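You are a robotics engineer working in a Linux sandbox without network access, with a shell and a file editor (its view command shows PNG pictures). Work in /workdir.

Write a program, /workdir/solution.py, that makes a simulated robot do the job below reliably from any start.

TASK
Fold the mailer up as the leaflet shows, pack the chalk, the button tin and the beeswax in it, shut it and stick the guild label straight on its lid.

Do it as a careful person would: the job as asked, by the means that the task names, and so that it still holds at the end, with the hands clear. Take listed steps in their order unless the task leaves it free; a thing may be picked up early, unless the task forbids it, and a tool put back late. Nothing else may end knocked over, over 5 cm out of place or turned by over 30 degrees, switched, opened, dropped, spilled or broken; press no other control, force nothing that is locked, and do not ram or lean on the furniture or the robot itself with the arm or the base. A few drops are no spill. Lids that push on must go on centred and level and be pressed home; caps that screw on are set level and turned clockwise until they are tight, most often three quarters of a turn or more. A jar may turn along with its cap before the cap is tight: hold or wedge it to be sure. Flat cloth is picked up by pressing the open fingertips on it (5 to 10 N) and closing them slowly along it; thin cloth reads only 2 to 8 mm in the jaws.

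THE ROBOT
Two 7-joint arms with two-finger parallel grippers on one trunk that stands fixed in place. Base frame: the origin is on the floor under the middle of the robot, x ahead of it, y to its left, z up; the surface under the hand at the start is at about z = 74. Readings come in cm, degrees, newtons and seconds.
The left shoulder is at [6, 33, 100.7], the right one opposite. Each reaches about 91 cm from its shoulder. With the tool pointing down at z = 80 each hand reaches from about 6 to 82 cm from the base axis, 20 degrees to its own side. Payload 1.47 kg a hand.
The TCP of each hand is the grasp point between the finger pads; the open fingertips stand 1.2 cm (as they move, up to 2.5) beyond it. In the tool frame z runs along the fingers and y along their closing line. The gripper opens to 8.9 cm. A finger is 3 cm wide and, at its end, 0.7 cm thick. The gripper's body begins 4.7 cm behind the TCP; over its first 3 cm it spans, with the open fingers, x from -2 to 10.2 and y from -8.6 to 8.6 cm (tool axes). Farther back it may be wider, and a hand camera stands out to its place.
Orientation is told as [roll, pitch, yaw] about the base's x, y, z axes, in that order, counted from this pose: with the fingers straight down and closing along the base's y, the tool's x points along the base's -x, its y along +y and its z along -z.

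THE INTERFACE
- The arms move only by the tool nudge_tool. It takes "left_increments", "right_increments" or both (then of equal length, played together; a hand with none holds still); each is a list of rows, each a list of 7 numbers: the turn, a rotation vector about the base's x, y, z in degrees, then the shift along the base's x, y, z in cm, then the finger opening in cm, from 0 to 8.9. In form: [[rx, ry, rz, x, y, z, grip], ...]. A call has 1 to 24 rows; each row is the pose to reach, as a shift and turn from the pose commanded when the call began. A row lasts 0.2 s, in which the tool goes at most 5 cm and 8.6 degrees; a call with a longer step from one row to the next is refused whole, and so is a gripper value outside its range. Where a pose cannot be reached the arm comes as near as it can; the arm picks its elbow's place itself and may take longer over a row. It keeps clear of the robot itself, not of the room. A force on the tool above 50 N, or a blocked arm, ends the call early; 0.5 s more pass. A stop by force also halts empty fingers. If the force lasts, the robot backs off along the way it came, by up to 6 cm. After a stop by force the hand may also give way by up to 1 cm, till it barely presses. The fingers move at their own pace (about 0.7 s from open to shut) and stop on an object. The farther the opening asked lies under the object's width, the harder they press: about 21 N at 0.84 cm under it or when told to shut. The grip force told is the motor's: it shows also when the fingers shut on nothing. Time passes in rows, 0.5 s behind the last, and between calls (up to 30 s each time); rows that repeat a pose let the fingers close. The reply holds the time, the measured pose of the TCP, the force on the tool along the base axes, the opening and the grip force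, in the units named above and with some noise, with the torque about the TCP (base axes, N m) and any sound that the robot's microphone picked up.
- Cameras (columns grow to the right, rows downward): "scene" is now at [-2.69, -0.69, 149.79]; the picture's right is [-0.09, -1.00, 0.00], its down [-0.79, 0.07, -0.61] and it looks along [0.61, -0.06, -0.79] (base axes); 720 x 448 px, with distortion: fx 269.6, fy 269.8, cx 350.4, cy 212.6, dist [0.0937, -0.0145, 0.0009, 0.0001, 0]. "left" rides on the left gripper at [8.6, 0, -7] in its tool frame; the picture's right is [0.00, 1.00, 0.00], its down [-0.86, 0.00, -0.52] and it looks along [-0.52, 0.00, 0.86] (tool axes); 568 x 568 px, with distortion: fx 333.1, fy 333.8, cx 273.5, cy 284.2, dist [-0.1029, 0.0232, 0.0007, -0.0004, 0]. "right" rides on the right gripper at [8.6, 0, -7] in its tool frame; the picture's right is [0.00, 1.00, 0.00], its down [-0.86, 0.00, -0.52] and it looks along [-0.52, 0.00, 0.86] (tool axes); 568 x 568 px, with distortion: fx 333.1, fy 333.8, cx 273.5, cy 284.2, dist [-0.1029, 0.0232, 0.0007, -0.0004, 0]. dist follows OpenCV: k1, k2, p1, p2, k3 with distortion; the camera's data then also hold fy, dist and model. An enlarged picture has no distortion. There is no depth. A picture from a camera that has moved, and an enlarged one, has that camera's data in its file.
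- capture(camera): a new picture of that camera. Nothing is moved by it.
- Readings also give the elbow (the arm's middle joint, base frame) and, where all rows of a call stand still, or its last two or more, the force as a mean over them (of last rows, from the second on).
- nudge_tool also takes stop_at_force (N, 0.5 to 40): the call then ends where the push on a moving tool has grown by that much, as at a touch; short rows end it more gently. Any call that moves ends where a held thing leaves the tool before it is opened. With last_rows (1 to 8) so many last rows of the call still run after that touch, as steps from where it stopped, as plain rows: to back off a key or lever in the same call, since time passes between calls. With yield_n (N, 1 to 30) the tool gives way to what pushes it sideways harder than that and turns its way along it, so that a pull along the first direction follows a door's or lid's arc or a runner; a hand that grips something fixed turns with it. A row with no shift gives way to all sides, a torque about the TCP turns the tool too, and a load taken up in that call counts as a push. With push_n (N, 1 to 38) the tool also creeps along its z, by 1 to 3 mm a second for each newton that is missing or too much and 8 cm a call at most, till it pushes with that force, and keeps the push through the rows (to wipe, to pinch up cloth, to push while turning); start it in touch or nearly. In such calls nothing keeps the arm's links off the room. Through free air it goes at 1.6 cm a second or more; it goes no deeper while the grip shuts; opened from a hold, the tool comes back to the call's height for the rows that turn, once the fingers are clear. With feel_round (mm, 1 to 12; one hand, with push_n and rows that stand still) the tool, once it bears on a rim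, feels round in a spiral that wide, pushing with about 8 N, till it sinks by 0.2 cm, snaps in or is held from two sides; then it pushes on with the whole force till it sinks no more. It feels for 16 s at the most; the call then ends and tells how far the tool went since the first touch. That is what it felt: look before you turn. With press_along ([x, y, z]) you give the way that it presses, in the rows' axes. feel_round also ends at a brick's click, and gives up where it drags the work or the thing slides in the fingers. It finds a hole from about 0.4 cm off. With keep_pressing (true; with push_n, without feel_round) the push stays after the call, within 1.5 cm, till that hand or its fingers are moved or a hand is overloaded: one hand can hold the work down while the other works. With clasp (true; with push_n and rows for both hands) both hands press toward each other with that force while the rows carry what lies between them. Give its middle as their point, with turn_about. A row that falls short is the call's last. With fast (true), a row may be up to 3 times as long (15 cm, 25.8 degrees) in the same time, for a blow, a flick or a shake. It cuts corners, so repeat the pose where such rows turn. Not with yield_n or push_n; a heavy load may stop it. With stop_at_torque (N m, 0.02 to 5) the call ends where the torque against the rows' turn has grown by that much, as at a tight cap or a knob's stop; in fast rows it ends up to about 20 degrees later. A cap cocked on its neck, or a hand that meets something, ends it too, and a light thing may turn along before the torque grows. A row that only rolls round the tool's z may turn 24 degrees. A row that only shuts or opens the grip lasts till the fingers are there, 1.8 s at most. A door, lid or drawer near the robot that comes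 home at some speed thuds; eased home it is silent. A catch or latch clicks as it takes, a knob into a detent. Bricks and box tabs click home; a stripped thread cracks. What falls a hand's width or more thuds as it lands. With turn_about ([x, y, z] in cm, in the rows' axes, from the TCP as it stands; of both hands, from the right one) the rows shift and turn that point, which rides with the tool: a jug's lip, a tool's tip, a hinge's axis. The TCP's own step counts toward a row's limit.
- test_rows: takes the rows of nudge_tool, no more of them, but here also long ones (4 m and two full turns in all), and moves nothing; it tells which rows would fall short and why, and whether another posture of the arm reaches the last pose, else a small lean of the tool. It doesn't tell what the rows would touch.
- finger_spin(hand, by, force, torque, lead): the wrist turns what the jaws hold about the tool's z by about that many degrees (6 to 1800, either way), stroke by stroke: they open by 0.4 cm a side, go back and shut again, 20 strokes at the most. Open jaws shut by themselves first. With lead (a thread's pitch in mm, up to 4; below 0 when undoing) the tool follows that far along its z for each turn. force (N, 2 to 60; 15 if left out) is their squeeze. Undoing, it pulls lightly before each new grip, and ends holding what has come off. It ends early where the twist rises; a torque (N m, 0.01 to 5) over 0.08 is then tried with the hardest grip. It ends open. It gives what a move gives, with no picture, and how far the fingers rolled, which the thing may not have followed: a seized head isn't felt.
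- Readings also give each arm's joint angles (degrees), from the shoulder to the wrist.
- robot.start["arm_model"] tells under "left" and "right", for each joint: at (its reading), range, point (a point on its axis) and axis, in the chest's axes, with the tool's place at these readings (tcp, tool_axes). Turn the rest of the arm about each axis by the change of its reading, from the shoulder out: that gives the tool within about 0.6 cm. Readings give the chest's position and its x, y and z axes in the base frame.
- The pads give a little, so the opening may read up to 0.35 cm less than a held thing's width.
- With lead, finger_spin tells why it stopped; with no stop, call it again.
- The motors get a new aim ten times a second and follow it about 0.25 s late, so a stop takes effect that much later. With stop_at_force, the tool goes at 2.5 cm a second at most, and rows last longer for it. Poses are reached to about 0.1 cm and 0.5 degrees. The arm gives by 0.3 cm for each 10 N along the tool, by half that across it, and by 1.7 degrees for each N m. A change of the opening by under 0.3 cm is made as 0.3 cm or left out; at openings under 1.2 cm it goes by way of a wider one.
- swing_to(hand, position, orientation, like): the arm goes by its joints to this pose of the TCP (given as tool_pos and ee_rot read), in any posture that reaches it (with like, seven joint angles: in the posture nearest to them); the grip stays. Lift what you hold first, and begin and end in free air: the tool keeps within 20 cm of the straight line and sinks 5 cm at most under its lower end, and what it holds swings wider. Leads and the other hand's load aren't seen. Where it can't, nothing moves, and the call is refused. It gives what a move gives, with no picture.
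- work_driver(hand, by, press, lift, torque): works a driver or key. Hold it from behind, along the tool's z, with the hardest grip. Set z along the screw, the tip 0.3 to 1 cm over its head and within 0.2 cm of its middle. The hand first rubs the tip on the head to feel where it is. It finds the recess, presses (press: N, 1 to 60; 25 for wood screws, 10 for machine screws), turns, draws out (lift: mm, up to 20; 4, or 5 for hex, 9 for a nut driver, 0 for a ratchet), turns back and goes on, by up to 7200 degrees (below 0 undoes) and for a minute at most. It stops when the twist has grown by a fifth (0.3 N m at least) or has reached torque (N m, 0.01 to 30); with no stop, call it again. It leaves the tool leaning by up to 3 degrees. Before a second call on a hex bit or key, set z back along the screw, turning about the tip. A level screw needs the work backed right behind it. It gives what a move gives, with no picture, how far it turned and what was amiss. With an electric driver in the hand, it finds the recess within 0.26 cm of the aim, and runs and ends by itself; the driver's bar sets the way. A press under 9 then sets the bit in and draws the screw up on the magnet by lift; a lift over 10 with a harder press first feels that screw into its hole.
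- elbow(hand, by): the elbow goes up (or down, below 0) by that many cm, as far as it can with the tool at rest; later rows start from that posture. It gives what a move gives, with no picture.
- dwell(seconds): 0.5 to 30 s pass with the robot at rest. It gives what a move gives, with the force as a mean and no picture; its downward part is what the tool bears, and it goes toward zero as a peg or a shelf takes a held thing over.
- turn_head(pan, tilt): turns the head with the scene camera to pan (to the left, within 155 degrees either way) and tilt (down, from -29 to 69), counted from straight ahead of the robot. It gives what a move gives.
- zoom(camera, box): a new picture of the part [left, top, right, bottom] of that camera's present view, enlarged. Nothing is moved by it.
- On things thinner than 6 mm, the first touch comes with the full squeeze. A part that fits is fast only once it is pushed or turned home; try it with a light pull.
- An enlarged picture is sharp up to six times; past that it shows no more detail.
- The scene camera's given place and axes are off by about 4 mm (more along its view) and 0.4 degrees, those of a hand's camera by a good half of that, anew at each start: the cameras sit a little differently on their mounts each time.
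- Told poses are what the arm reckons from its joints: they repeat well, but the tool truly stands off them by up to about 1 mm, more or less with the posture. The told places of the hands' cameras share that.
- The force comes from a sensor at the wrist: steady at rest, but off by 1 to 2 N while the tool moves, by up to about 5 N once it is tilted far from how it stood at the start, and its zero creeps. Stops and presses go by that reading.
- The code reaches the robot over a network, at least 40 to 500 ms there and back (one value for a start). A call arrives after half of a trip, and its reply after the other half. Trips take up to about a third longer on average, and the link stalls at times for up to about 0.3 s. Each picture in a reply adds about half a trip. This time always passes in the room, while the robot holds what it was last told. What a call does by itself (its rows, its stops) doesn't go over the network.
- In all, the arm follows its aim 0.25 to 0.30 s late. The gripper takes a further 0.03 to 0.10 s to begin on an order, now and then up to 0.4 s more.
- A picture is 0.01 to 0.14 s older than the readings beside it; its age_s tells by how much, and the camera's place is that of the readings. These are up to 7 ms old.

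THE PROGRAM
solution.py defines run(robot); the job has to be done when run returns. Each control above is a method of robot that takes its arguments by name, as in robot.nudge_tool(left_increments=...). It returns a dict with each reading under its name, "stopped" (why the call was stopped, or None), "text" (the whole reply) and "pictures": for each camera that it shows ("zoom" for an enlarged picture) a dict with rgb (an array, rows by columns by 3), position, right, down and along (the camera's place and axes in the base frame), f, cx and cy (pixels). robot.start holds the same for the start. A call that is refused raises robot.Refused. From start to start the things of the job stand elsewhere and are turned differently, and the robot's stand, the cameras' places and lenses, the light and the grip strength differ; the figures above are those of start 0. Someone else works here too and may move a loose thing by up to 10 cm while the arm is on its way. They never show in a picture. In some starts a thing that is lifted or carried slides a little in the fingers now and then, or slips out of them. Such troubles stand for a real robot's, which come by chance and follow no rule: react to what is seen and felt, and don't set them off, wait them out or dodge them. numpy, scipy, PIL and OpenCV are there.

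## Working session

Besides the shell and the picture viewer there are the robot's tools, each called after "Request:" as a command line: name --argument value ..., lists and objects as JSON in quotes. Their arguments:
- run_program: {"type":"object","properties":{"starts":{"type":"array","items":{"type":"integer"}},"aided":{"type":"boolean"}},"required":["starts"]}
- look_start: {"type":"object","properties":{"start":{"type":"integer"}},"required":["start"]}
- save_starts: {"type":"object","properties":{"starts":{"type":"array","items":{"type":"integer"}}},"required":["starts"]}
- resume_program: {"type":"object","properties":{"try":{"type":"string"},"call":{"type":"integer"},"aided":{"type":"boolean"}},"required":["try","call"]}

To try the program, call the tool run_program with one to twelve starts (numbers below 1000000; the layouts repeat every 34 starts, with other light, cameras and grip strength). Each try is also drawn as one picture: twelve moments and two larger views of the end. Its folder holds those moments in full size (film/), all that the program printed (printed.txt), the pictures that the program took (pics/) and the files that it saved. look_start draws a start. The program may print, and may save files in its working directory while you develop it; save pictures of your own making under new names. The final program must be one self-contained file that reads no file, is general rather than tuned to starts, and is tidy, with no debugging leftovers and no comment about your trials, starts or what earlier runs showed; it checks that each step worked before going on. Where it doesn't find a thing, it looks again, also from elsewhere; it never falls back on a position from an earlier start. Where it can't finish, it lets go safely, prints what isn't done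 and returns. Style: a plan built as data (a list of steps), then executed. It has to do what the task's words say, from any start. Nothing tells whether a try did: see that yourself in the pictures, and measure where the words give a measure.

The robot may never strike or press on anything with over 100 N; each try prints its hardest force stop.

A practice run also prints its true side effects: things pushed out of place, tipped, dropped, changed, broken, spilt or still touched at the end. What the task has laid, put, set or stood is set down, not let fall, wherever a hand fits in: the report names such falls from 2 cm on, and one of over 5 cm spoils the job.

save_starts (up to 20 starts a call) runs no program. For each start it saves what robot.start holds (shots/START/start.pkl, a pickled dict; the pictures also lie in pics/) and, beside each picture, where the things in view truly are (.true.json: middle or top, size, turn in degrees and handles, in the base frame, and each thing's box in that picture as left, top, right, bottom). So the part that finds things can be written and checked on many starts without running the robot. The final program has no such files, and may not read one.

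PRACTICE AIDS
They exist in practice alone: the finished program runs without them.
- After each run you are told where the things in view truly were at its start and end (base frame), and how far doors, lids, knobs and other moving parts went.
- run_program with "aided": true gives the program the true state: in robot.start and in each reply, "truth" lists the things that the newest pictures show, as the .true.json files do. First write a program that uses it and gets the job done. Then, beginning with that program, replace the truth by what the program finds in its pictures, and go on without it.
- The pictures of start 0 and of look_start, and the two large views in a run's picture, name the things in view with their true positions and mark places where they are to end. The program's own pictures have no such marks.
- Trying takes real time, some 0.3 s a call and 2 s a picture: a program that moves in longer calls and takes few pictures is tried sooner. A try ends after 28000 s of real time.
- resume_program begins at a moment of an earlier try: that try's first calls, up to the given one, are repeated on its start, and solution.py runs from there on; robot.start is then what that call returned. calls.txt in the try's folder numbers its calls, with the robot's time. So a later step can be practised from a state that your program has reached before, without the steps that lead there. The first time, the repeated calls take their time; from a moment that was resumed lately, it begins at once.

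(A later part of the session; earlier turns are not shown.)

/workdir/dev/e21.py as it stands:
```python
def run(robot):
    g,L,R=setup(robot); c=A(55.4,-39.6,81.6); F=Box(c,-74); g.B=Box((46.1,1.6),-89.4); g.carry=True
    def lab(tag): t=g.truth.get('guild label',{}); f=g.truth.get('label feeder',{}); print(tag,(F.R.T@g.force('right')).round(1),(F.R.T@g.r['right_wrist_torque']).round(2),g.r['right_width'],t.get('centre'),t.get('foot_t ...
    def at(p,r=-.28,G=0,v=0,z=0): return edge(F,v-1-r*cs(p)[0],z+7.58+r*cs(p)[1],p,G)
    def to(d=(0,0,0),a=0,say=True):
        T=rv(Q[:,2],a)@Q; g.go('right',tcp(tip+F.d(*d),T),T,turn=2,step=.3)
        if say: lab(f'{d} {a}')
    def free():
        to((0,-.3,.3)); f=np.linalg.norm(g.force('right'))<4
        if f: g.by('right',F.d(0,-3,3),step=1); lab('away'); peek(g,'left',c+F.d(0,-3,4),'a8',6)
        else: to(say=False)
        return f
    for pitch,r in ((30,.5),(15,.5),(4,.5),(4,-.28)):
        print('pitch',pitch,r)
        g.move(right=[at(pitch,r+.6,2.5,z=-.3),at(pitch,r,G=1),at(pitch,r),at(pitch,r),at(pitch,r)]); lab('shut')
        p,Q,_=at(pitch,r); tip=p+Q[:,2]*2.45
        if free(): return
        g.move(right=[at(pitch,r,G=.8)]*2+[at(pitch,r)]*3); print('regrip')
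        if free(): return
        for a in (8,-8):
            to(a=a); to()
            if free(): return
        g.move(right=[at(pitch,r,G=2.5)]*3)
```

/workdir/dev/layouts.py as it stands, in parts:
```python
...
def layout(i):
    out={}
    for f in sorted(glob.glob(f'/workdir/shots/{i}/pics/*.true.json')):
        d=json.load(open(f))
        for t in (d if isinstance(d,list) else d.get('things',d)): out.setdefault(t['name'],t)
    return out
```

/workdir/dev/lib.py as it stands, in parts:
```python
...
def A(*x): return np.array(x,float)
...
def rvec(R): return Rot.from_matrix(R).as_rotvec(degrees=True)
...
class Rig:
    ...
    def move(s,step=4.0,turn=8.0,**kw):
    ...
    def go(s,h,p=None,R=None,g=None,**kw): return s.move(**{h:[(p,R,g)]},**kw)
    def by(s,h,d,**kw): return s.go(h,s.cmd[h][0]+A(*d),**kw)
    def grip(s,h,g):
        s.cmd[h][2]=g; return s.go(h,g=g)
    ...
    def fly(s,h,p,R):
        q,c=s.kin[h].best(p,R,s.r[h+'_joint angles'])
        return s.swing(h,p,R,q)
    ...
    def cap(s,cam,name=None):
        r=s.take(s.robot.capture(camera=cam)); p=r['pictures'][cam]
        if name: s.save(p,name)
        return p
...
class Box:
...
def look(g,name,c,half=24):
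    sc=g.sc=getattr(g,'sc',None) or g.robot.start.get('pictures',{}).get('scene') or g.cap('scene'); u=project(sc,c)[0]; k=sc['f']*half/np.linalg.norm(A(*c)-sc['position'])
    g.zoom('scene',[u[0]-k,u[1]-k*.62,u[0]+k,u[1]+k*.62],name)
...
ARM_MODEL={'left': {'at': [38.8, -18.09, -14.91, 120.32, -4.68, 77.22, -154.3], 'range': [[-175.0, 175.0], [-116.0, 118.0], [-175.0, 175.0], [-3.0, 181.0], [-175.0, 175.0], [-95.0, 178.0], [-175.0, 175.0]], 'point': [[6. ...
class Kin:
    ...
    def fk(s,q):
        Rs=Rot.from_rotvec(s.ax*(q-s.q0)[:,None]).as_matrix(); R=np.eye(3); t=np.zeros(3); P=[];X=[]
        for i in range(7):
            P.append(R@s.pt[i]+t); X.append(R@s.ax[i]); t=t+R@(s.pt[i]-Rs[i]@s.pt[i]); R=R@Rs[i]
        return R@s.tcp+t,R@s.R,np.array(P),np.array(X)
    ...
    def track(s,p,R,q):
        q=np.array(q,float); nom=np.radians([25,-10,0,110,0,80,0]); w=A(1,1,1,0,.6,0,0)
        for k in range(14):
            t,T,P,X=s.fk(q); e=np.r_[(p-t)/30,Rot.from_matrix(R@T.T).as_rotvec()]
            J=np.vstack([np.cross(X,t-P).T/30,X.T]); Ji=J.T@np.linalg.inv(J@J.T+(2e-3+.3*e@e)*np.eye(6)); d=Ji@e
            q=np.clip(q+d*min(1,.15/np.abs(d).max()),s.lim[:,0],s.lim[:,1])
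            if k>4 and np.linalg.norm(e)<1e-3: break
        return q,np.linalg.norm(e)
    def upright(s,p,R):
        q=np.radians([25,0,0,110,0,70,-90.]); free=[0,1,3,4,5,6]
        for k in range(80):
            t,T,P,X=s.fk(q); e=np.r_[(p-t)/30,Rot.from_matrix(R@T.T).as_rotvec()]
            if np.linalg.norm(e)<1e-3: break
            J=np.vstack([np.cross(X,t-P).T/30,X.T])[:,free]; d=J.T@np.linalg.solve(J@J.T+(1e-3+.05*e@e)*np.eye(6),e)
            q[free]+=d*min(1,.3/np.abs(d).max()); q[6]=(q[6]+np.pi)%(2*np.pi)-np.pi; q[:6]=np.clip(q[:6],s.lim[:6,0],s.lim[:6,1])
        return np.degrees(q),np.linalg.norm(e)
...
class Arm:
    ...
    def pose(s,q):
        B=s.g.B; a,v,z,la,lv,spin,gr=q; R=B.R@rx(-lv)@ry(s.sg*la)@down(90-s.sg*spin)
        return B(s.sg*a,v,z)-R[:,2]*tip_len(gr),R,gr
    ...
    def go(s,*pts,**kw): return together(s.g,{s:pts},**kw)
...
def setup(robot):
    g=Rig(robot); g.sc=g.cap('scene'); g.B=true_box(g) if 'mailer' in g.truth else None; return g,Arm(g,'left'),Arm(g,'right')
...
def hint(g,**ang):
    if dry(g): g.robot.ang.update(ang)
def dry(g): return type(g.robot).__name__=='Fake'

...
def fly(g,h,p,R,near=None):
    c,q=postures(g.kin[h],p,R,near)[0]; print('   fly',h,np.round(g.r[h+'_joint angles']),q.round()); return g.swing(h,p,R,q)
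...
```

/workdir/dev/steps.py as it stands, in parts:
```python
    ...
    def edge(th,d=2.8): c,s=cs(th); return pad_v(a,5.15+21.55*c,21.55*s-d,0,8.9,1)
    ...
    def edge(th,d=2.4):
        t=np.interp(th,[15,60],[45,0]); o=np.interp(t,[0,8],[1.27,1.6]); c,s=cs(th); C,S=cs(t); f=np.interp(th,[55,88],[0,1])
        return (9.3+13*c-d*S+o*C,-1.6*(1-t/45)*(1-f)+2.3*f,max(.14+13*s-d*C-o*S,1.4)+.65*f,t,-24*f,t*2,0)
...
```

```bash
cd /workdir; for r in 046 047 048 049 050 051 052 053; do echo == $r; sed -n '/^def run/,$p' runs/${r}*/solution.py | tail -n +3 | grep -v "def lab" | cut -c1-190 | head -7; dev/pr $r 90 | head -3; done
```

```text
== 046
    if dry(g): fly(g,'right',*edge(F,-8,18,30,3,1)[:2]); g.move(right=[edge(F,-1.9,7.6,30,3,1)])
    def at(p,r=.9,G=0,v=-1,z=7.58): return edge(F,v-r*cs(p)[0],z+r*cs(p)[1],p,G)
    lab('free')
    g.move(right=[at(30,G=G) for G in (2,1,0,0,0)]); lab('shut')
    for p in (40,50,60,70,80,90):
        g.move(right=[at(p-5),at(p)]); lab(f'{p}'); g.move(right=[at(p,1.2)]); lab(f'  pull'); g.move(right=[at(p)])
        if p in (50,70,90): peek(g,'left',c,f'b{p:02d}')
Traceback (most recent call last):
== 047
    if dry(g): fly(g,'right',*edge(F,-8,18,30,3,1)[:2]); g.move(right=[edge(F,-1.9,7.6,30,3,1)])
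    g.move(right=[edge(F,-6,9,30,3),edge(F,-8,18,30,3)]); g.swing('right',*edge(F,-8,18,30,3)[:2],[28,5,-45,149,126,37,-60]); g.move(right=[edge(F,-6,7.8,30,3),edge(F,-1.9,7.8,30,3)],step=2)
    def at(p,r=.9,G=0,v=-1,z=7.58): return edge(F,v-r*cs(p)[0],z+r*cs(p)[1],p,G)
    lab('free')
    g.move(right=[at(30,G=G) for G in (2,1,0,0,0)]); lab('shut')
    for p in (40,50,60,70,80,90):
        g.move(right=[at(p-5),at(p)]); lab(f'{p}'); g.move(right=[at(p,1.2)]); lab(f'  pull'); g.move(right=[at(p)])
free [-1.   1.4  0.5] [-0.19, 0.07, -0.12] 2.96 [55.4, -39.6, 81.6] [81.5, 81.6] 0 [60.5, 
shut [-2.7 -1.6  0.9] [-0.17, 0.02, -0.22] 0.04 [55.5, -39.5, 82.1] [81.5, 82.6] 0 [60.5, 
40 [-2.  -1.8  1.1] [-0.09, 0.1, 0.08] 0.04 [55.6, -39.5, 82.2] [81.5, 82.9] 0 [60.5, -38.
== 048
    if dry(g): fly(g,'right',*edge(F,-8,18,30,3,1)[:2]); g.move(right=[edge(F,-1.9,7.6,30,3,1)])
    def at(p,r=.9,G=0,v=-1,z=7.58): return edge(F,v-r*cs(p)[0],z+r*cs(p)[1],p,G)
    lab('free')
    g.move(right=[at(30,G=G) for G in (2,1,0,0,0)]); lab('shut')
    for p in (20,15,10,5,2,0):
        g.move(right=[at(p+3),at(p)]); lab(f'{p}'); g.move(right=[at(p,1.3)]); lab(f'  pull'); g.move(right=[at(p)])
    peek(g,'left',c,'b0')
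free [-1.   1.4  0.2] 2.96 [55.4, -39.6, 81.6] [81.5, 81.6] 0 [60.5, -38.1, 77.7]
shut [-1.2 -0.5  2.1] 0.04 [55.5, -39.5, 82.0] [81.5, 82.6] 0 [60.5, -38.1, 77.7]
20 [-0.9 -0.1  2.6] 0.04 [55.4, -39.6, 81.9] [81.5, 82.2] 0 [60.5, -38.1, 77.7]
== 049
    def at(p,r=.9,G=0,v=-1,z=7.58): return edge(F,v-r*cs(p)[0],z+r*cs(p)[1],p,G)
    g.move(right=[at(30,.6,G=G) for G in (3,2,1,0,0,0)]); lab('shut')
    for i,z in enumerate((.4,.8,1.2,2,3,4,4.4,4.8,5.2,5.6,6,6.4,6.8,7.4)):
        g.move(right=[at(30,.6,z=7.58+z)],step=.2); lab(f'z {z}')
        if 5<=i<=12: peek(g,'left',c+A(0,0,z),f'b{i:02d}',7)
shut [-1.   2.5  1.4] 0.04 [81.5, 82.6] 0 [60.5, -38.1, 77.7] 0
z 0.4 [ 1.1  3.  -6.2] 0.04 [81.5, 82.6] 0 [60.5, -38.1, 77.7] 0
z 0.8 [ -0.9   4.2 -11.4] 0.04 [81.7, 82.9] 1 [60.6, -38.1, 77.9] 1
== 050
    def at(p,r=.6,G=0,v=0,z=0): return edge(F,v-1-r*cs(p)[0],z+7.58+r*cs(p)[1],p,G)
    g.move(right=[at(30,G=G) for G in (3,2,1,0,0,0)]); lab('shut')
    for d in (1.2,2,3):
        g.move(right=[at(30,v=-.3*d,z=d)]*2,step=4.9); lab(f'tug {d}')
        if np.linalg.norm(g.force('right'))<4: break
        g.move(right=[at(30,v=-.3*d)],step=.3); lab('back')
    peek(g,'left',c,'b',7)
shut [-0.6  1.9  2.5] 0.04 [81.5, 82.6] 0 [60.5, -38.1, 77.7] 0
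tug 1.2 [  0.5   7.8 -13.7] 0.04 [81.7, 82.9] 1 [60.1, -38.1, 77.9] 1
back [-4.2 -2.3 -0.1] 0.04 [81.5, 82.6] 0 [60.0, -38.2, 77.7] 0
== 051
    def at(p,r=.5,G=0,v=0,z=0): return edge(F,v-1-r*cs(p)[0],z+7.58+r*cs(p)[1],p,G)
    g.move(right=[at(30,1.2,3,z=-.4),at(4,.6,3)]); lab('level'); peek(g,'left',c,'a',7)
    for G in (1.5,.8,.4,0): g.move(right=[at(4,G=G,z=.12)]*2); lab(f'G {G}')
    for v,z in ((-.2,.2),(-.4,.4),(-.6,.6),(-1,.9),(-1.5,1.3)):
        g.move(right=[at(4,v=v,z=z)],step=.3); lab(f'pull {v}')
    peek(g,'left',c,'b',7)
level [-0.5  1.7 -0.2] 2.96 [55.4, -39.6, 81.6] [81.5, 81.6] 0 [60.5, -38.1, 77.7] 0
G 1.5 [-0.7  1.9  0.1] 1.48 [55.4, -39.6, 81.6] [81.5, 81.6] 0 [60.5, -38.1, 77.7] 0
G 0.8 [-1.   2.  -0.1] 0.76 [55.4, -39.6, 81.6] [81.5, 81.6] 0 [60.5, -38.1, 77.7] 0
== 052
    def at(p,r=.5,G=0,v=0,z=0): return edge(F,v-1-r*cs(p)[0],z+7.58+r*cs(p)[1],p,G,u=-3.5)
    g.move(right=[at(30,.6,3)]); g.move(right=[at(30,G=G) for G in (2,1,0,0)]); lab('shut')
    for v,z in ((0,.4),(-.1,.8),(-.2,1.3),(-.3,2)):
        g.move(right=[at(30,v=v,z=z)],step=.3); lab(f'pull {z}')
    peek(g,'left',c,'b',7)
    if np.linalg.norm(g.force('right'))<4: return
    g.move(right=[at(30)],step=.3); lab('back')
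shut [-0.   1.   2.1] 0.04 [55.5, -39.6, 82.0] [81.5, 82.6] 0 [60.5, -38.1, 77.7] 0
pull 0.4 [ 1.5  3.5 -5.1] 0.04 [55.5, -39.6, 82.1] [81.5, 82.6] 0 [60.5, -38.1, 77.7] 0
pull 0.8 [  1.2   6.7 -12.5] 0.04 [55.5, -39.5, 82.1] [81.5, 82.7] 0 [60.4, -38.1, 77.8] 0
== 053
    if dry(g): fly(g,'right',*edge(F,-8,18,30,3,1)[:2]); g.move(right=[edge(F,-1.9,7.6,30,3,1)]); fly(g,'left',*aim(F(-26,1,13),F(0,-1,8),F.d(0,1,0)))
    def at(p,r=.5,G=0,v=0,z=0): return edge(F,v-1-r*cs(p)[0],z+7.58+r*cs(p)[1],p,G)
    d=unit(F(-3,5.5,0)-A(6,33,74)); Rl=frame(d*cs(32)[0]+A(0,0,-cs(32)[1]),(0,0,1))
    g.grip('left',0); fly(g,'left',tcp(F(-3,5.5,14),Rl),Rl); g.go('left',tcp(F(-3,5.5,9.2),Rl)); L.press(25); print('L',g.force('left'),g.pos('left'))
    g.move(right=[at(30,G=G) for G in (3,2,1,0,0)]); lab('shut')
    for d in (.4,.7,.9,1.1,1.3,1.5,1.7,1.9,2.2):
        g.move(right=[at(30,v=-d*.8,z=d*.6)],step=.2); lab(f'pull {d}')
   fly left [50. 38.  1. 90. 71. 22. 91.] [52. 60. -0. 67.  5. -6. -5.]
L [-7.4  9.7 21.1] [ 58.65 -33.61  84.03]
shut [-3.1  0.5  2.1] 0.04 [55.5, -39.6, 81.9] [81.3, 82.6] 0 [60.5, -38.1, 77.7] 0
```

```bash
cd /workdir; sed -i 's/for pitch,r in .*/for pitch,r in ((30,-.25),(20,-.25),(12,-.25),(4,-.25)):/; /regrip/,+1d' dev/e21.py; sed -i 's/for a in (8,-8):/for a in (8,-8,14):/' dev/e21.py; dev/mk dev/steps.py dev/e21.py; tail -12 dev/e21.py
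```

```text
ok
        if f: g.by('right',F.d(0,-3,3),step=1); lab('away'); peek(g,'left',c+F.d(0,-3,4),'a8',6)
        else: to(say=False)
        return f
    for pitch,r in ((30,-.25),(20,-.25),(12,-.25),(4,-.25)):
        print('pitch',pitch,r)
        g.move(right=[at(pitch,r+.6,2.5,z=-.3),at(pitch,r,G=1),at(pitch,r),at(pitch,r),at(pitch,r)]); lab('shut')
        p,Q,_=at(pitch,r); tip=p+Q[:,2]*2.45
        if free(): return
        for a in (8,-8,14):
            to(a=a); to()
            if free(): return
        g.move(right=[at(pitch,r,G=2.5)]*3)
```

Request:
resume_program --try "044_start36" --call 193 --aided true

```text
start 36: the program ran to its end; ended at 389 s after 18 calls; force stops 0; side effects: swap label is still touched; picture: runs/058_start36/film.png
truly, at the start (base frame, cm): mailer middle [52.9, 1.6, 74.1], turned -90.0 degrees; chalk middle [74.9, 25.7, 74.8], turned -118.0 degrees; mailer inside top [53.3, 1.6, 74.3], turned -90.0 degrees; button tin middle [59.6, 41.2, 74.8], turned 105.0 degrees; beeswax middle [65.1, 22.5, 74.8], turned -157.0 degrees; guild label middle [55.4, -39.6, 81.6], turned -74.0 degrees; mailer right front ear middle [44.7, -9.6, 74.1], turned to -0.0 degrees (shut 90.0, open 0.0); mailer right outer wall middle [52.8, -10.8, 74.1], turned to -0.0 degrees (shut 90.0, open 0.0); mailer right wall top middle [52.7, -14.2, 74.1], turned to -0.0 degrees (shut 90.0, open 0.0); mailer right inner wall middle [52.7, -17.5, 74.1], turned to -0.0 degrees (shut 90.0, open 0.0); mailer front wall middle [44.7, 1.6, 74.1], turned to 0.0 degrees (shut 90.0, open 0.0); mailer right back ear middle [60.8, -9.7, 74.1], turned to 0.0 degrees (shut 90.0, open 0.0); mailer left inner wall middle [53.0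, 20.7, 74.1], turned to -0.0 degrees (shut 90.0, open 0.0); mailer left wall top middle [53.0, 17.4, 74.1], turned to -0.0 degrees (shut 90.0, open 0.0); mailer left front ear middle [44.9, 12.9, 74.1], turned to -0.0 degrees (shut 90.0, open 0.0); mailer back wall middle [61.1, 1.5, 74.1], turned to -0.0 degrees (shut 90.0, open 0.0)
truly, at the end (base frame, cm): chalk middle [74.9, 25.7, 74.8], turned -118.0 degrees; beeswax middle [65.1, 22.5, 74.8], turned -157.0 degrees; guild label middle [52.4, -40.4, 84.9], turned -72.0 degrees; label feeder middle [60.5, -38.1, 77.7], turned -74.0 degrees; mailer right wall top middle [46.2, -7.4, 80.3], turned to 90.0 degrees (shut 90.0, open 0.0); mailer right outer wall middle [46.2, -7.7, 77.2], turned to 89.5 degrees (shut 90.0, open 0.0); mailer right inner wall middle [46.2, -7.0, 77.3], turned to 89.3 degrees (shut 90.0, open 0.0); mailer lid middle [46.1, 1.6, 80.1], turned to 90.8 degrees (shut 90.0, open 0.0); mailer front wall middle [40.9, 1.6, 77.2], turned to 89.2 degrees (shut 90.0, open 0.0); mailer left wall top middle [46.0, 10.7, 80.2], turned to 92.9 degrees (shut 90.0, open 0.0); mailer left inner wall middle [46.0, 10.3, 77.2], turned to 86.4 degrees (shut 90.0, open 0.0); mailer left outer wall middle [46.0, 11.0, 77.2], turned to 89.6 degrees (shut 90.0, open 0.0)
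truly, parts that move: mailer right front ear turns from 90 (shut) to 0 (open) degrees: -0 at the start, -0 to -0 on the way, -0 at the end; mailer right outer wall turns from 90 (shut) to 0 (open) degrees: -0 at the start, -0 to 89.5 on the way, 89.5 at the end; mailer right wall top turns from 90 (shut) to 0 (open) degrees: -0 at the start, -0 to 90 on the way, 90 at the end; mailer right inner wall turns from 90 (shut) to 0 (open) degrees: -0 at the start, -0 to 89.3 on the way, 89.3 at the end; mailer front wall turns from 90 (shut) to 0 (open) degrees: 0 at the start, 0 to 89.2 on the way, 89.2 at the end; mailer right back ear turns from 90 (shut) to 0 (open) degrees: 0 at the start, 0 to 0 on the way, 0 at the end; mailer left inner wall turns from 90 (shut) to 0 (open) degrees: -0 at the start, -0 to 86.4 on the way, 86.4 at the end; mailer left wall top turns from 90 (shut) to 0 (open) degrees: -0 at the start, -0 to 92.9 on the way, 92.9 at the end
pitch 30 -0.25
shut [-0.3  0.9  2. ] [ 0.02 -0.13  0.03] 0.04 [55.5, -39.5, 82.1] [81.5, 82.6] 0 -74.0 [60.5, -38.1, 77.7]
(0, -0.3, 0.3) 0 [-0.3  7.  -3.2] [-0.06 -0.1  -0.27] 0.04 [55.5, -39.5, 82.1] [81.5, 82.6] 0 -74.0 [60.5, -38.1, 77.7]
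(0, 0, 0) 8 [-2.4 -1.1  2.9] [-0.07 -0.82  0.25] 0.36 [55.6, -39.6, 82.2] [81.5, 82.9] 0 -74.0 [60.5, -38.1, 77.7]
(0, 0, 0) 0 [-3.3 -0.8  3.7] [-0.02 -0.16 -0.47] 0.04 [55.5, -39.6, 82.1] [81.5, 82.6] 0 -74.0 [60.5, -38.1, 77.7]
(0, -0.3, 0.3) 0 [ 0.2  7.2 -3.1] [-0.1  -0.01 -0.03] 0.04 [55.5, -39.6, 82.1] [81.5, 82.6] 0 -74.0 [60.5, -38.1, 77.7]
(0, 0, 0) -8 [-2.5 -0.3  3.5] [-0.04  0.48 -0.57] 0.36 [55.4, -39.5, 82.2] [81.5, 82.9] 0 -74.0 [60.5, -38.1, 77.7]
(0, 0, 0) 0 [-2.7 -1.6  3.6] [-0.04  0.07  0.1 ] 0.04 [55.5, -39.6, 82.0] [81.5, 82.6] 0 -74.0 [60.5, -38.1, 77.7]
(0, -0.3, 0.3) 0 [ 0.4  7.5 -4.4] [-0.11 -0.24 -0.28] 0.04 [55.5, -39.6, 82.0] [81.5, 82.6] 0 -74.0 [60.5, -38.1, 77.7]
(0, 0, 0) 14 [-2.3 -1.5  2.3] [-0.05 -0.91  0.38] 0.64 [55.7, -39.6, 82.3] [81.5, 83.2] 0 -74.0 [60.5, -38.1, 77.7]
(0, 0, 0) 0 [-0.4 -1.   4.6] [-0.01 -0.21 -0.12] 0.04 [55.6, -39.6, 82.0] [81.4, 82.6] 3 -71.0 [60.5, -38.1, 77.7]
(0, -0.3, 0.3) 0 [-0.7  1.5  0.2] [-0.07 -0.14 -0.08] 0.04 [55.3, -39.7, 82.1] [81.5, 82.8] 5 -72.0 [60.5, -38.1, 77.7]
away [-0.8  1.4  0.1] [-0.06 -0.15 -0.09] 0.04 [52.4, -40.4, 84.9] [83.9, 85.8] 11 -72.0 [60.5, -38.1, 77.7]
```

```bash
cd /workdir; dev/pr 058 100
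```

```text
pitch 30 -0.25
shut [-0.3  0.9  2. ] [ 0.02 -0.13  0.03] 0.04 [55.5, -39.5, 82.1] [81.5, 82.6] 0 -74.0 [60.5, -38.1
(0, -0.3, 0.3) 0 [-0.3  7.  -3.2] [-0.06 -0.1  -0.27] 0.04 [55.5, -39.5, 82.1] [81.5, 82.6] 0 -74.0 
(0, 0, 0) 8 [-2.4 -1.1  2.9] [-0.07 -0.82  0.25] 0.36 [55.6, -39.6, 82.2] [81.5, 82.9] 0 -74.0 [60.5
(0, 0, 0) 0 [-3.3 -0.8  3.7] [-0.02 -0.16 -0.47] 0.04 [55.5, -39.6, 82.1] [81.5, 82.6] 0 -74.0 [60.5
(0, -0.3, 0.3) 0 [ 0.2  7.2 -3.1] [-0.1  -0.01 -0.03] 0.04 [55.5, -39.6, 82.1] [81.5, 82.6] 0 -74.0 
(0, 0, 0) -8 [-2.5 -0.3  3.5] [-0.04  0.48 -0.57] 0.36 [55.4, -39.5, 82.2] [81.5, 82.9] 0 -74.0 [60.
(0, 0, 0) 0 [-2.7 -1.6  3.6] [-0.04  0.07  0.1 ] 0.04 [55.5, -39.6, 82.0] [81.5, 82.6] 0 -74.0 [60.5
(0, -0.3, 0.3) 0 [ 0.4  7.5 -4.4] [-0.11 -0.24 -0.28] 0.04 [55.5, -39.6, 82.0] [81.5, 82.6] 0 -74.0 
(0, 0, 0) 14 [-2.3 -1.5  2.3] [-0.05 -0.91  0.38] 0.64 [55.7, -39.6, 82.3] [81.5, 83.2] 0 -74.0 [60.
(0, 0, 0) 0 [-0.4 -1.   4.6] [-0.01 -0.21 -0.12] 0.04 [55.6, -39.6, 82.0] [81.4, 82.6] 3 -71.0 [60.5
(0, -0.3, 0.3) 0 [-0.7  1.5  0.2] [-0.07 -0.14 -0.08] 0.04 [55.3, -39.7, 82.1] [81.5, 82.8] 5 -72.0 
away [-0.8  1.4  0.1] [-0.06 -0.15 -0.09] 0.04 [52.4, -40.4, 84.9] [83.9, 85.8] 11 -72.0 [60.5, -38.
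```

```bash
cd /workdir; tail -4 runs/058*/calls.txt; cat > dev/e22.py <<'E'
def run(robot):
    g,L,R=setup(robot); B=g.B=Box((46.1,1.6),-89.4); g.carry=True
    def lab(tag):
        t=g.truth.get('guild label',{}); c=B.R.T@(A(*t.get('centre',B.c))-B.c)
        print(tag,'R',R.F(),'L',L.F(),g.r['right_width'],c.round(1),t.get('foot_top_z'),t.get('tilt'),t.get('yaw'),'lid',g.truth.get('mailer lid',{}).get('now'))
    if dry(g):
        hint(g,fw=90,bw=90,row=90,rwt=90,riw=90,rfe=90,rbe=90,low=90,lwt=90,liw=90,lfe=90,lbe=90,lid=90,tuck=90,llw=90,rlw=90); fly(g,'right',*edge(Box((55.4,-39.6),-74),-4,11,30,0,1)[:2])
    g.cmd['right'][2]=0; g.by('right',(0,0,8)); g.grip('left',0)
    fly(g,'left',*L.pose((12,4,20,35,0,90,0))[:2])
    F=Box(B(1,.15),B.yaw-2); fly(g,'right',*edge(F,-.75,16,30,0)[:2]); g.cap('scene'); lab('over'); look(g,'a0',B(0,0,12),12); g.cap('right','a1')
    g.move(right=[edge(F,-.75,9,30,0)]); g.move(right=[edge(F,-.75,7.2,30,0)],step=.4); look(g,'a2',B(0,0,6),12); lab('down')
    L.go((2,2.3,10,30,0),(-1,2.3,7.6)); L.go((-1,2.3,6.3),step=.3); lab('touch'); L.go((-1,2.3,6.),step=.2); look(g,'a3',B(0,0,6),12); lab('press')
    g.move(right=[edge(F,-.75,7.5,30,.8)]*3); lab('open')
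    for d in (.5,1,2,4): g.move(right=[edge(F,-.75-d*.87,7.5+d*.5,30,.8)],step=.4); lab(f'back {d}')
    look(g,'a4',B(0,0,6),12); g.by('right',(-3,-8,8)); L.go((-1,2.3,9)); look(g,'a5',B(0,0,6),12); lab('free')
    L.go((4,0,9,0,0,0)); 
    for u in (1,-1.8,3.8):
        for v in (2.15,.15,-1.85):
            L.go((-u,v,7.5,0,0,90),(-u,v,6.6)); L.go((-u,v,6.05),step=.2); lab(f'{u} {v}'); L.go((-u,v,7.5))
    L.go((14,0,14)); look(g,'a6',B(0,0,6),12); lab('end')
E
dev/mk dev/steps.py dev/e22.py; dev/dry 46.1 1.6 -89.4 | grep -v "^[0-9-]\|R \["
```

```text
208 386.5 s nudge_tool
209 388.1 s nudge_tool
210 388.2 s capture
211 388.4 s zoom
ok
   fly right [ -54.   41.   89.  101.  -41.   80. -137.] [ 48.  -9. -69. 153. 125.  32. -68.]
   fly left [  75.  -27.  -63.  121.  -25.   74. -158.] [  21.   -2.  -12.  126.   42.   57. -104.]
   fly right [ 43. -32. -57. 150. 116.   6. -61.] [  50.    2.    7.  139.  -93.   48. -137.]
    #13 t=21 hh(1.1, 'link', 'palm')
    #14 t=23 hh(0.9, 'link', 'palm')
    #15 t=24 hh(0.9, 'link', 'palm')
    #17 t=26 hh(0.7, 'link', 'link')
    #18 t=27 hh(0.8, 'link', 'link')
    #19 t=28 hh(1.2, 'link', 'back')
    #20 t=29 hh(1.3, 'back', 'link')
    #21 t=31 hh(1.4, 'back', 'link')
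    #27 t=41 hh(-0.1, 'cam', 'pad')
    #51 t=67 hh(0.8, 'pad', 'palm')
    #52 t=69 hh(0.8, 'body', 'pad')
    #53 t=70 hh(0.8, 'pad', 'palm')
time 72 calls 55
```

```bash
cd /workdir; sed -i "s/L.go((2,2.3,10,30,0)/L.go((2,2.3,10,25,15)/; s/g.by('right',(-3,-8,8))/g.by('right',(-2,-4,4)); g.by('right',(0,-16,6))/" dev/e22.py; dev/mk dev/steps.py dev/e22.py; dev/dry 46.1 1.6 -89.4 | grep -v "^[0-9-]\|R \["
```

```text
ok
   fly right [ -54.   41.   89.  101.  -41.   80. -137.] [ 48.  -9. -69. 153. 125.  32. -68.]
   fly left [  75.  -27.  -63.  121.  -25.   74. -158.] [  21.   -2.  -12.  126.   42.   57. -104.]
   fly right [ 43. -32. -57. 150. 116.   6. -61.] [  50.    2.    7.  139.  -93.   48. -137.]
    #13 t=21 hh(1.5, 'pad', 'back')
    #14 t=23 hh(1.4, 'pad', 'back')
    #15 t=24 hh(1.6, 'back', 'pad')
    #17 t=26 hh(1.6, 'back', 'pad')
    #18 t=27 hh(1.8, 'back', 'pad')
time 73 calls 56
```

Request:
resume_program --try "058_start36" --call 211 --aided true

```text
start 36: the program crashed; ended at 398 s after 5 calls; force stops 0; side effects: swap label is still touched; picture: runs/059_start36/film.png
truly, at the start (base frame, cm): mailer middle [52.9, 1.6, 74.1], turned -90.0 degrees; chalk middle [74.9, 25.7, 74.8], turned -118.0 degrees; mailer inside top [53.3, 1.6, 74.3], turned -90.0 degrees; button tin middle [59.6, 41.2, 74.8], turned 105.0 degrees; beeswax middle [65.1, 22.5, 74.8], turned -157.0 degrees; guild label middle [55.4, -39.6, 81.6], turned -74.0 degrees; mailer right front ear middle [44.7, -9.6, 74.1], turned to -0.0 degrees (shut 90.0, open 0.0); mailer right outer wall middle [52.8, -10.8, 74.1], turned to -0.0 degrees (shut 90.0, open 0.0); mailer right wall top middle [52.7, -14.2, 74.1], turned to -0.0 degrees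 (shut 90.0, open 0.0); mailer right inner wall middle [52.7, -17.5, 74.1], turned to -0.0 degrees (shut 90.0, open 0.0); mailer front wall middle [44.7, 1.6, 74.1], turned to 0.0 degrees (shut 90.0, open 0.0); mailer right back ear middle [60.8, -9.7, 74.1], turned to 0.0 degrees (shut 90.0, open 0.0); mailer left inner wall middle [53.0, 20.7, 74.1], turned to -0.0 degrees (shut 90.0, open 0.0); mailer left wall top middle [53.0, 17.4, 74.1], turned to -0.0 degrees (shut 90.0, open 0.0); mailer left front ear middle [44.9, 12.9, 74.1], turned to -0.0 degrees (shut 90.0, open 0.0); mailer back wall middle [61.1, 1.5, 74.1], turned to -0.0 degrees (shut 90.0, open 0.0)
truly, at the end (base frame, cm): button tin middle [59.6, 41.2, 74.8], turned 105.0 degrees; beeswax middle [65.1, 22.5, 74.8], turned -157.0 degrees; guild label middle [52.4, -40.4, 92.7], turned -72.0 degrees; mailer left wall top middle [46.0, 10.7, 80.2], turned to 92.9 degrees (shut 90.0, open 0.0); mailer left outer wall middle [46.0, 11.0, 77.2], turned to 89.6 degrees (shut 90.0, open 0.0); mailer left inner wall middle [46.0, 10.3, 77.2], turned to 86.4 degrees (shut 90.0, open 0.0); label feeder middle [60.5, -38.1, 77.7], turned -74.0 degrees; mailer lid middle [46.1, 1.6, 80.1], turned to 90.8 degrees (shut 90.0, open 0.0); mailer front wall middle [40.9, 1.6, 77.2], turned to 89.2 degrees (shut 90.0, open 0.0); mailer right wall top middle [46.2, -7.4, 80.3], turned to 90.0 degrees (shut 90.0, open 0.0); mailer right inner wall middle [46.2, -7.0, 77.3], turned to 89.3 degrees (shut 90.0, open 0.0); mailer right outer wall middle [46.2, -7.7, 77.2], turned to 89.5 degrees (shut 90.0, open 0.0)
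truly, parts that move: mailer right front ear turns from 90 (shut) to 0 (open) degrees: -0 at the start, -0 to -0 on the way, -0 at the end; mailer right outer wall turns from 90 (shut) to 0 (open) degrees: -0 at the start, -0 to 89.5 on the way, 89.5 at the end; mailer right wall top turns from 90 (shut) to 0 (open) degrees: -0 at the start, -0 to 90 on the way, 90 at the end; mailer right inner wall turns from 90 (shut) to 0 (open) degrees: -0 at the start, -0 to 89.3 on the way, 89.3 at the end; mailer front wall turns from 90 (shut) to 0 (open) degrees: 0 at the start, 0 to 89.2 on the way, 89.2 at the end; mailer right back ear turns from 90 (shut) to 0 (open) degrees: 0 at the start, 0 to 0 on the way, 0 at the end; mailer left inner wall turns from 90 (shut) to 0 (open) degrees: -0 at the start, -0 to 86.4 on the way, 86.4 at the end; mailer left wall top turns from 90 (shut) to 0 (open) degrees: -0 at the start, -0 to 92.9 on the way, 92.9 at the end
   fly left [50. 38.  1. 90. 71. 22. 91.] [  21.   -2.  -12.  126.   42.   57. -104.]
   fly right [ -5.   7. -37. 154. -70. -54. 114.] [  50.    2.    7.  139.  -93.   48. -137.]
Traceback (most recent call last):
  File "solution.py", line 391, in run
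    F=Box(B(1,.15),B.yaw-2); fly(g,'right',*edge(F,-.75,16,30,0)[:2]); g.cap('scene'); lab('over'); look(g,'a0',B(0,0,12),12); g.cap('right','a1')
                             ~~~^^^^^^^^^^^^^^^^^^^^^^^^^^^^^^^^^^^^^
  File "solution.py", line 247, in fly
    c,q=postures(g.kin[h],p,R,near)[0]; print('   fly',h,np.round(g.r[h+'_joint angles']),q.round()); return g.swing(h,p,R,q)
                                                                                                             ~~~~~~~^^^^^^^^^
  File "solution.py", line 82, in swing
    r=s.take(s.robot.swing_to(hand=h,position=list(map(float,p)),orientation=list(map(float,to_rpy(R))),**kw)); s.cmd[h][:2]=[np.array(p,float),R]
             ~~~~~~~~~~~~~~~~^^^^^^^^^^^^^^^^^^^^^^^^^^^^^^^^^^^^^^^^^^^^^^^^^^^^^^^^^^^^^^^^^^^^^^^^^^^^^^^^
Refused: it found no way there; nothing moved
```

```bash
cd /workdir; dev/pr 059 140 | head -14; dev/sheet 059 4 400 'a?'
```

```text
   fly left [50. 38.  1. 90. 71. 22. 91.] [  21.   -2.  -12.  126.   42.   57. -104.]
   fly right [ -5.   7. -37. 154. -70. -54. 114.] [  50.    2.    7.  139.  -93.   48. -137.]
Traceback (most recent call last):
  File "solution.py", line 391, in run
    F=Box(B(1,.15),B.yaw-2); fly(g,'right',*edge(F,-.75,16,30,0)[:2]); g.cap('scene'); lab('over'); look(g,'a0',B(0,0,12),12); g.cap('right'
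                             ~~~^^^^^^^^^^^^^^^^^^^^^^^^^^^^^^^^^^^^^
  File "solution.py", line 247, in fly
    c,q=postures(g.kin[h],p,R,near)[0]; print('   fly',h,np.round(g.r[h+'_joint angles']),q.round()); return g.swing(h,p,R,q)
                                                                                                             ~~~~~~~^^^^^^^^^
  File "solution.py", line 82, in swingTraceback (most recent call last):
  File "/workdir/dev/sheet", line 10, in <module>
    sheet(names,'/tmp/s.png',cols,w); print(d,len(names))
    ~~~~~^^^^^^^^^^^^^^^^^^^^^^^^^^^
  File "/workdir/dev/util.py", line 26, in sheet
    cv2.imwrite(out,np.vstack(rows))
                    ~~~~~~~~~^^^^^^
ValueError: need at least one array to concatenate
```

View /tmp/s.png

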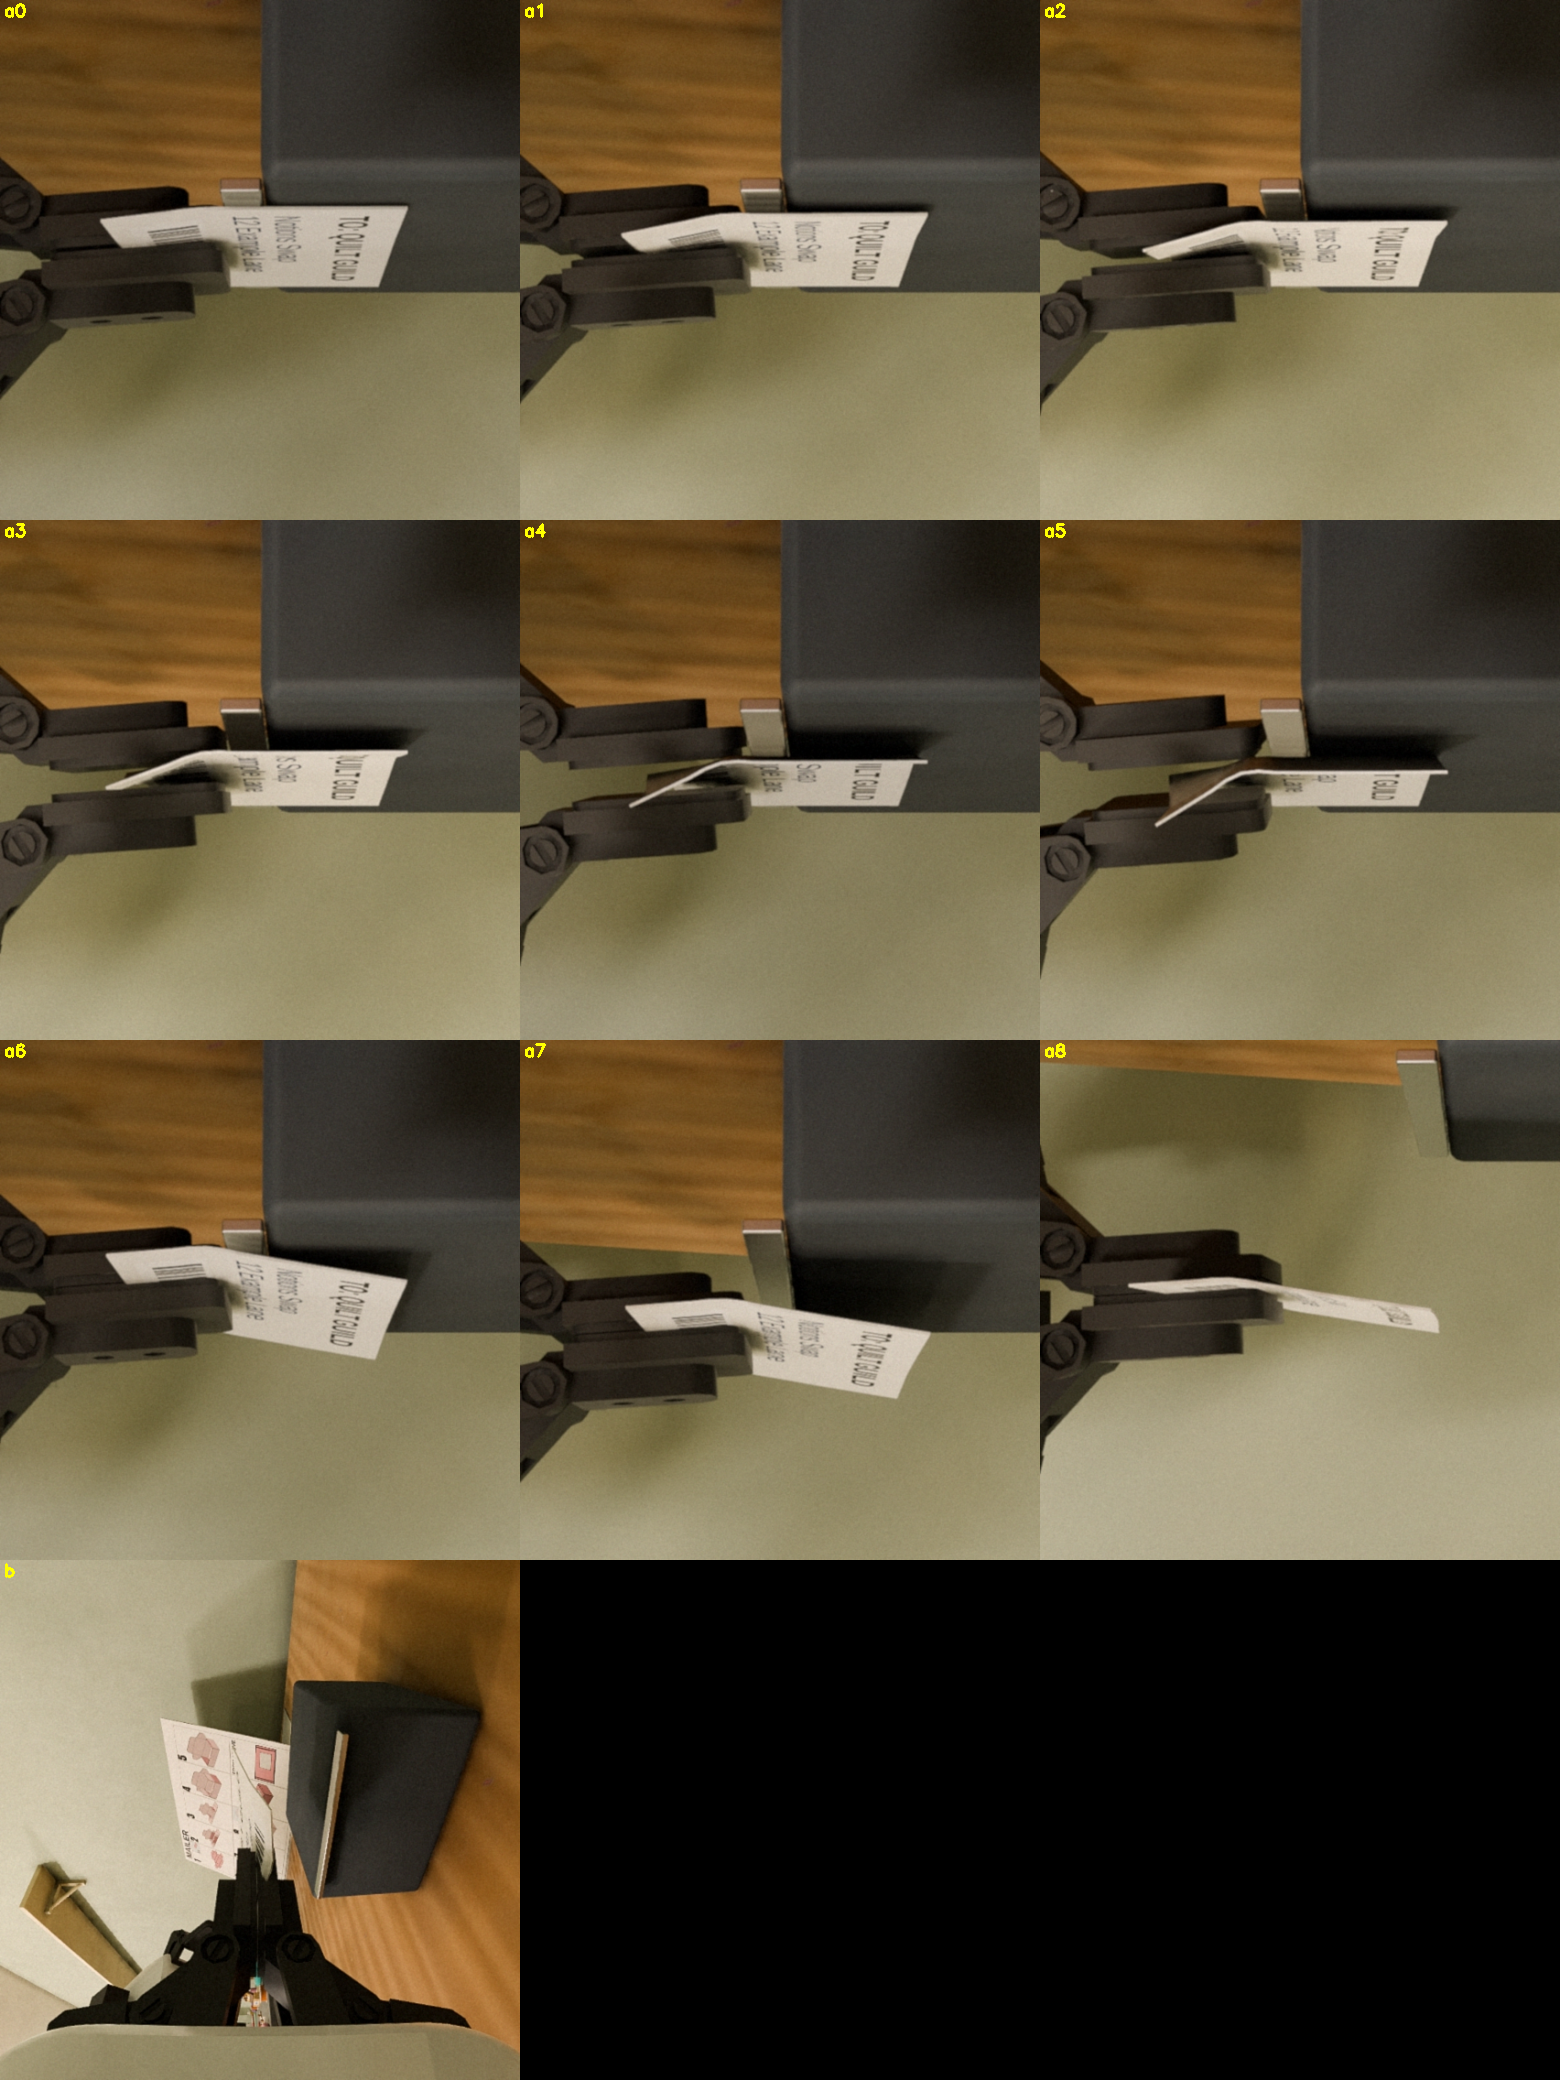

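```bash
cd /workdir; cat > /tmp/k.py <<'E'
import sys; sys.path.insert(0,'/workdir/dev')
from lib import *; from layouts import layout
exec(open('/workdir/dev/steps.py').read())
k=Kin(ARM_MODEL['right'],A(0,0,100.71))
def path(q,poses):
    p,R=k.fk(q)[:2]; mg=99; jump=0; err=0; j6=[]
    for P,Q in poses:
        w=rvec(Q@R.T); n=int(max(np.linalg.norm(P-p)/3,np.linalg.norm(w)/6))+1
        for i in range(1,n+1):
            q2,e=k.track(p+(P-p)*i/n,Rot.from_rotvec(w*i/n,degrees=True).as_matrix()@R,q); jump=max(jump,np.degrees(np.abs(q2-q)).max()); q=q2; err=max(err,e*30)
            mg=min(mg,np.degrees(np.minimum(q-k.lim[:,0],k.lim[:,1]-q)).min())
        p,R=P,Q; j6.append(round(np.degrees(q[5])))
    return round(mg),round(jump),round(err,1),j6,np.degrees(q).round()
B=Box((46,0),-90)
for pitch in (30,45):
  for side in (1,-1):
    res=[]
    for i in range(34):
        t=layout(i).get('guild label')
        if not t: continue
        F=Box(t['centre'],t['yaw']); s=edge(B,-3,22,90,0,side,u=18)[:2]; q=np.radians(k.upright(*s)[0])
        r=path(q,[edge(F,-7,18,60,0,side)[:2],edge(F,-5,9,pitch,0,side)[:2],edge(F,-.75,7.5,pitch,0,side)[:2],edge(F,-4,16,pitch,0,side)[:2],edge(B,-1,16,pitch,0,side)[:2],edge(B,-1,7,pitch,0,side)[:2]])
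        res.append((i,*r))
    bad=[r for r in res if r[1]<5 or r[3]>.2 or r[2]>30]
    print(pitch,side,len(res),'bad',len(bad))
    for r in bad[:6]: print('   ',r,layout(r[0])['guild label']['centre'],layout(r[0])['guild label']['yaw'])
E
python3 /tmp/k.py
```

```text
30 1 34 bad 25
    (0, 0, 44, np.float64(13.8), [23, 50, 53, 29, -19, -13], array([-55., -68., 113., 118., 175., -13.,   1.])) [62.0, -37.9, 81.6] -72.0
    (2, 0, 14, np.float64(13.5), [23, -33, -37, -23, -95, -95], array([ 175.,  -72., -116.,  129.,   49.,  -95.,   52.])) [55.4, -39.6, 81.6] -74.0
    (3, 0, 15, np.float64(23.7), [31, 32, 30, 33, 39, 43], array([ 21.,  10.,  32., 136., -91.,  43., 175.])) [64.5, -30.7, 81.6] -118.0
    (6, 10, 39, np.float64(0.0), [18, -67, -65, -49, 3, -8], array([-48., -66., 118., 143.,  52.,  -8., 131.])) [56.3, -35.9, 81.6] -99.0
    (7, 0, 47, np.float64(12.5), [19, 42, 45, 25, -19, -13], array([-55., -68., 113., 118., 175., -13.,   1.])) [63.1, -42.0, 81.6] -83.0
    (8, 0, 13, np.float64(23.0), [41, 42, 36, 43, 42, 36], array([ 70.,   9., -17., 135., -85.,  36., 175.])) [63.5, -26.7, 81.6] -126.0
30 -1 34 bad 22
    (0, 0, 29, np.float64(13.5), [23, -33, -35, -25, -95, -95], array([ 175.,  -72., -116.,  129.,   49.,  -95., -128.])) [62.0, -37.9, 81.6] -72.0
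    (2, 0, 14, np.float64(13.5), [23, -33, -37, -23, -95, -95], array([ 175.,  -72., -116.,  129.,   49.,  -95., -128.])) [55.4, -39.6, 81.6] -74.0
    (6, 10, 39, np.float64(0.0), [18, -67, -65, -49, 3, -8], array([-48., -66., 118., 143.,  52.,  -8., -49.])) [56.3, -35.9, 81.6] -99.0
    (7, 0, 51, np.float64(19.0), [19, 41, 80, 89, 23, 16], array([142.,  90., -69., 137.,  94.,  16., -77.])) [63.1, -42.0, 81.6] -83.0
    (9, 32, 40, np.float64(0.0), [22, 26, 24, 19, 47, 50], array([  55.,   15.,    2.,  139., -106.,   50.,   60.])) [71.5, -33.6, 81.6] -107.0
    (11, 31, 33, np.float64(0.0), [22, 27, 24, 19, 47, 50], array([  53.,   15.,    5.,  139., -106.,   50.,   60.])) [71.0, -35.1, 81.6] -108.0
45 1 34 bad 20
    (0, 0, 45, np.float64(1.0), [23, 27, 31, 16, -28, -18], array([-69., -47., 119., 114., 175., -18., -17.])) [62.0, -37.9, 81.6] -72.0
    (3, 0, 14, np.float64(16.1), [31, 23, 17, 24, 34, 28], array([ 57.,  10., -10., 135., -76.,  28., 175.])) [64.5, -30.7, 81.6] -118.0
    (6, 11, 45, np.float64(0.0), [18, -35, -37, -17, 11, -2], array([-55., -43., 107., 145.,  -7.,  -2., 164.])) [56.3, -35.9, 81.6] -99.0
    (7, 0, 42, np.float64(1.8), [19, 20, 24, 10, -28, -18], array([-69., -47., 119., 114., 175., -18., -17.])) [63.1, -42.0, 81.6] -83.0
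    (8, 0, 24, np.float64(14.8), [41, 33, 21, 19, 13, -2], array([124.,  42., -75., 145., -22.,  -2., 175.])) [63.5, -26.7, 81.6] -126.0
    (9, 0, 24, np.float64(1.6), [22, -19, -17, -1, 14, -2], array([124.,  42., -75., 145., -22.,  -2., 175.])) [71.5, -33.6, 81.6] -107.0
45 -1 34 bad 20
    (0, 0, 28, np.float64(14.2), [23, 23, 35, 85, 58, 52], array([142., 105., -84., 137., 100.,  52., -83.])) [62.0, -37.9, 81.6] -72.0
    (6, 16, 45, np.float64(0.0), [18, -35, -37, -17, 11, -2], array([-55., -43., 107., 145.,  -8.,  -2., -16.])) [56.3, -35.9, 81.6] -99.0
    (7, 0, 36, np.float64(13.0), [19, 18, 43, 76, 51, 45], array([141.,  97., -82., 136.,  97.,  45., -84.])) [63.1, -42.0, 81.6] -83.0
    (9, 41, 40, np.float64(0.0), [22, 1, -3, 2, 35, 29], array([ 68.,  12., -19., 136., -89.,  29.,  41.])) [71.5, -33.6, 81.6] -107.0
    (11, 41, 39, np.float64(0.0), [22, 2, -2, 2, 35, 29], array([ 69.,  12., -20., 136., -89.,  29.,  41.])) [71.0, -35.1, 81.6] -108.0
    (12, 23, 36, np.float64(0.0), [16, -31, -31, -15, -44, -38], array([  74.,   30.,   -7.,  125.,   97.,  -38., -128.])) [60.8, -34.6, 81.6] -83.0
```

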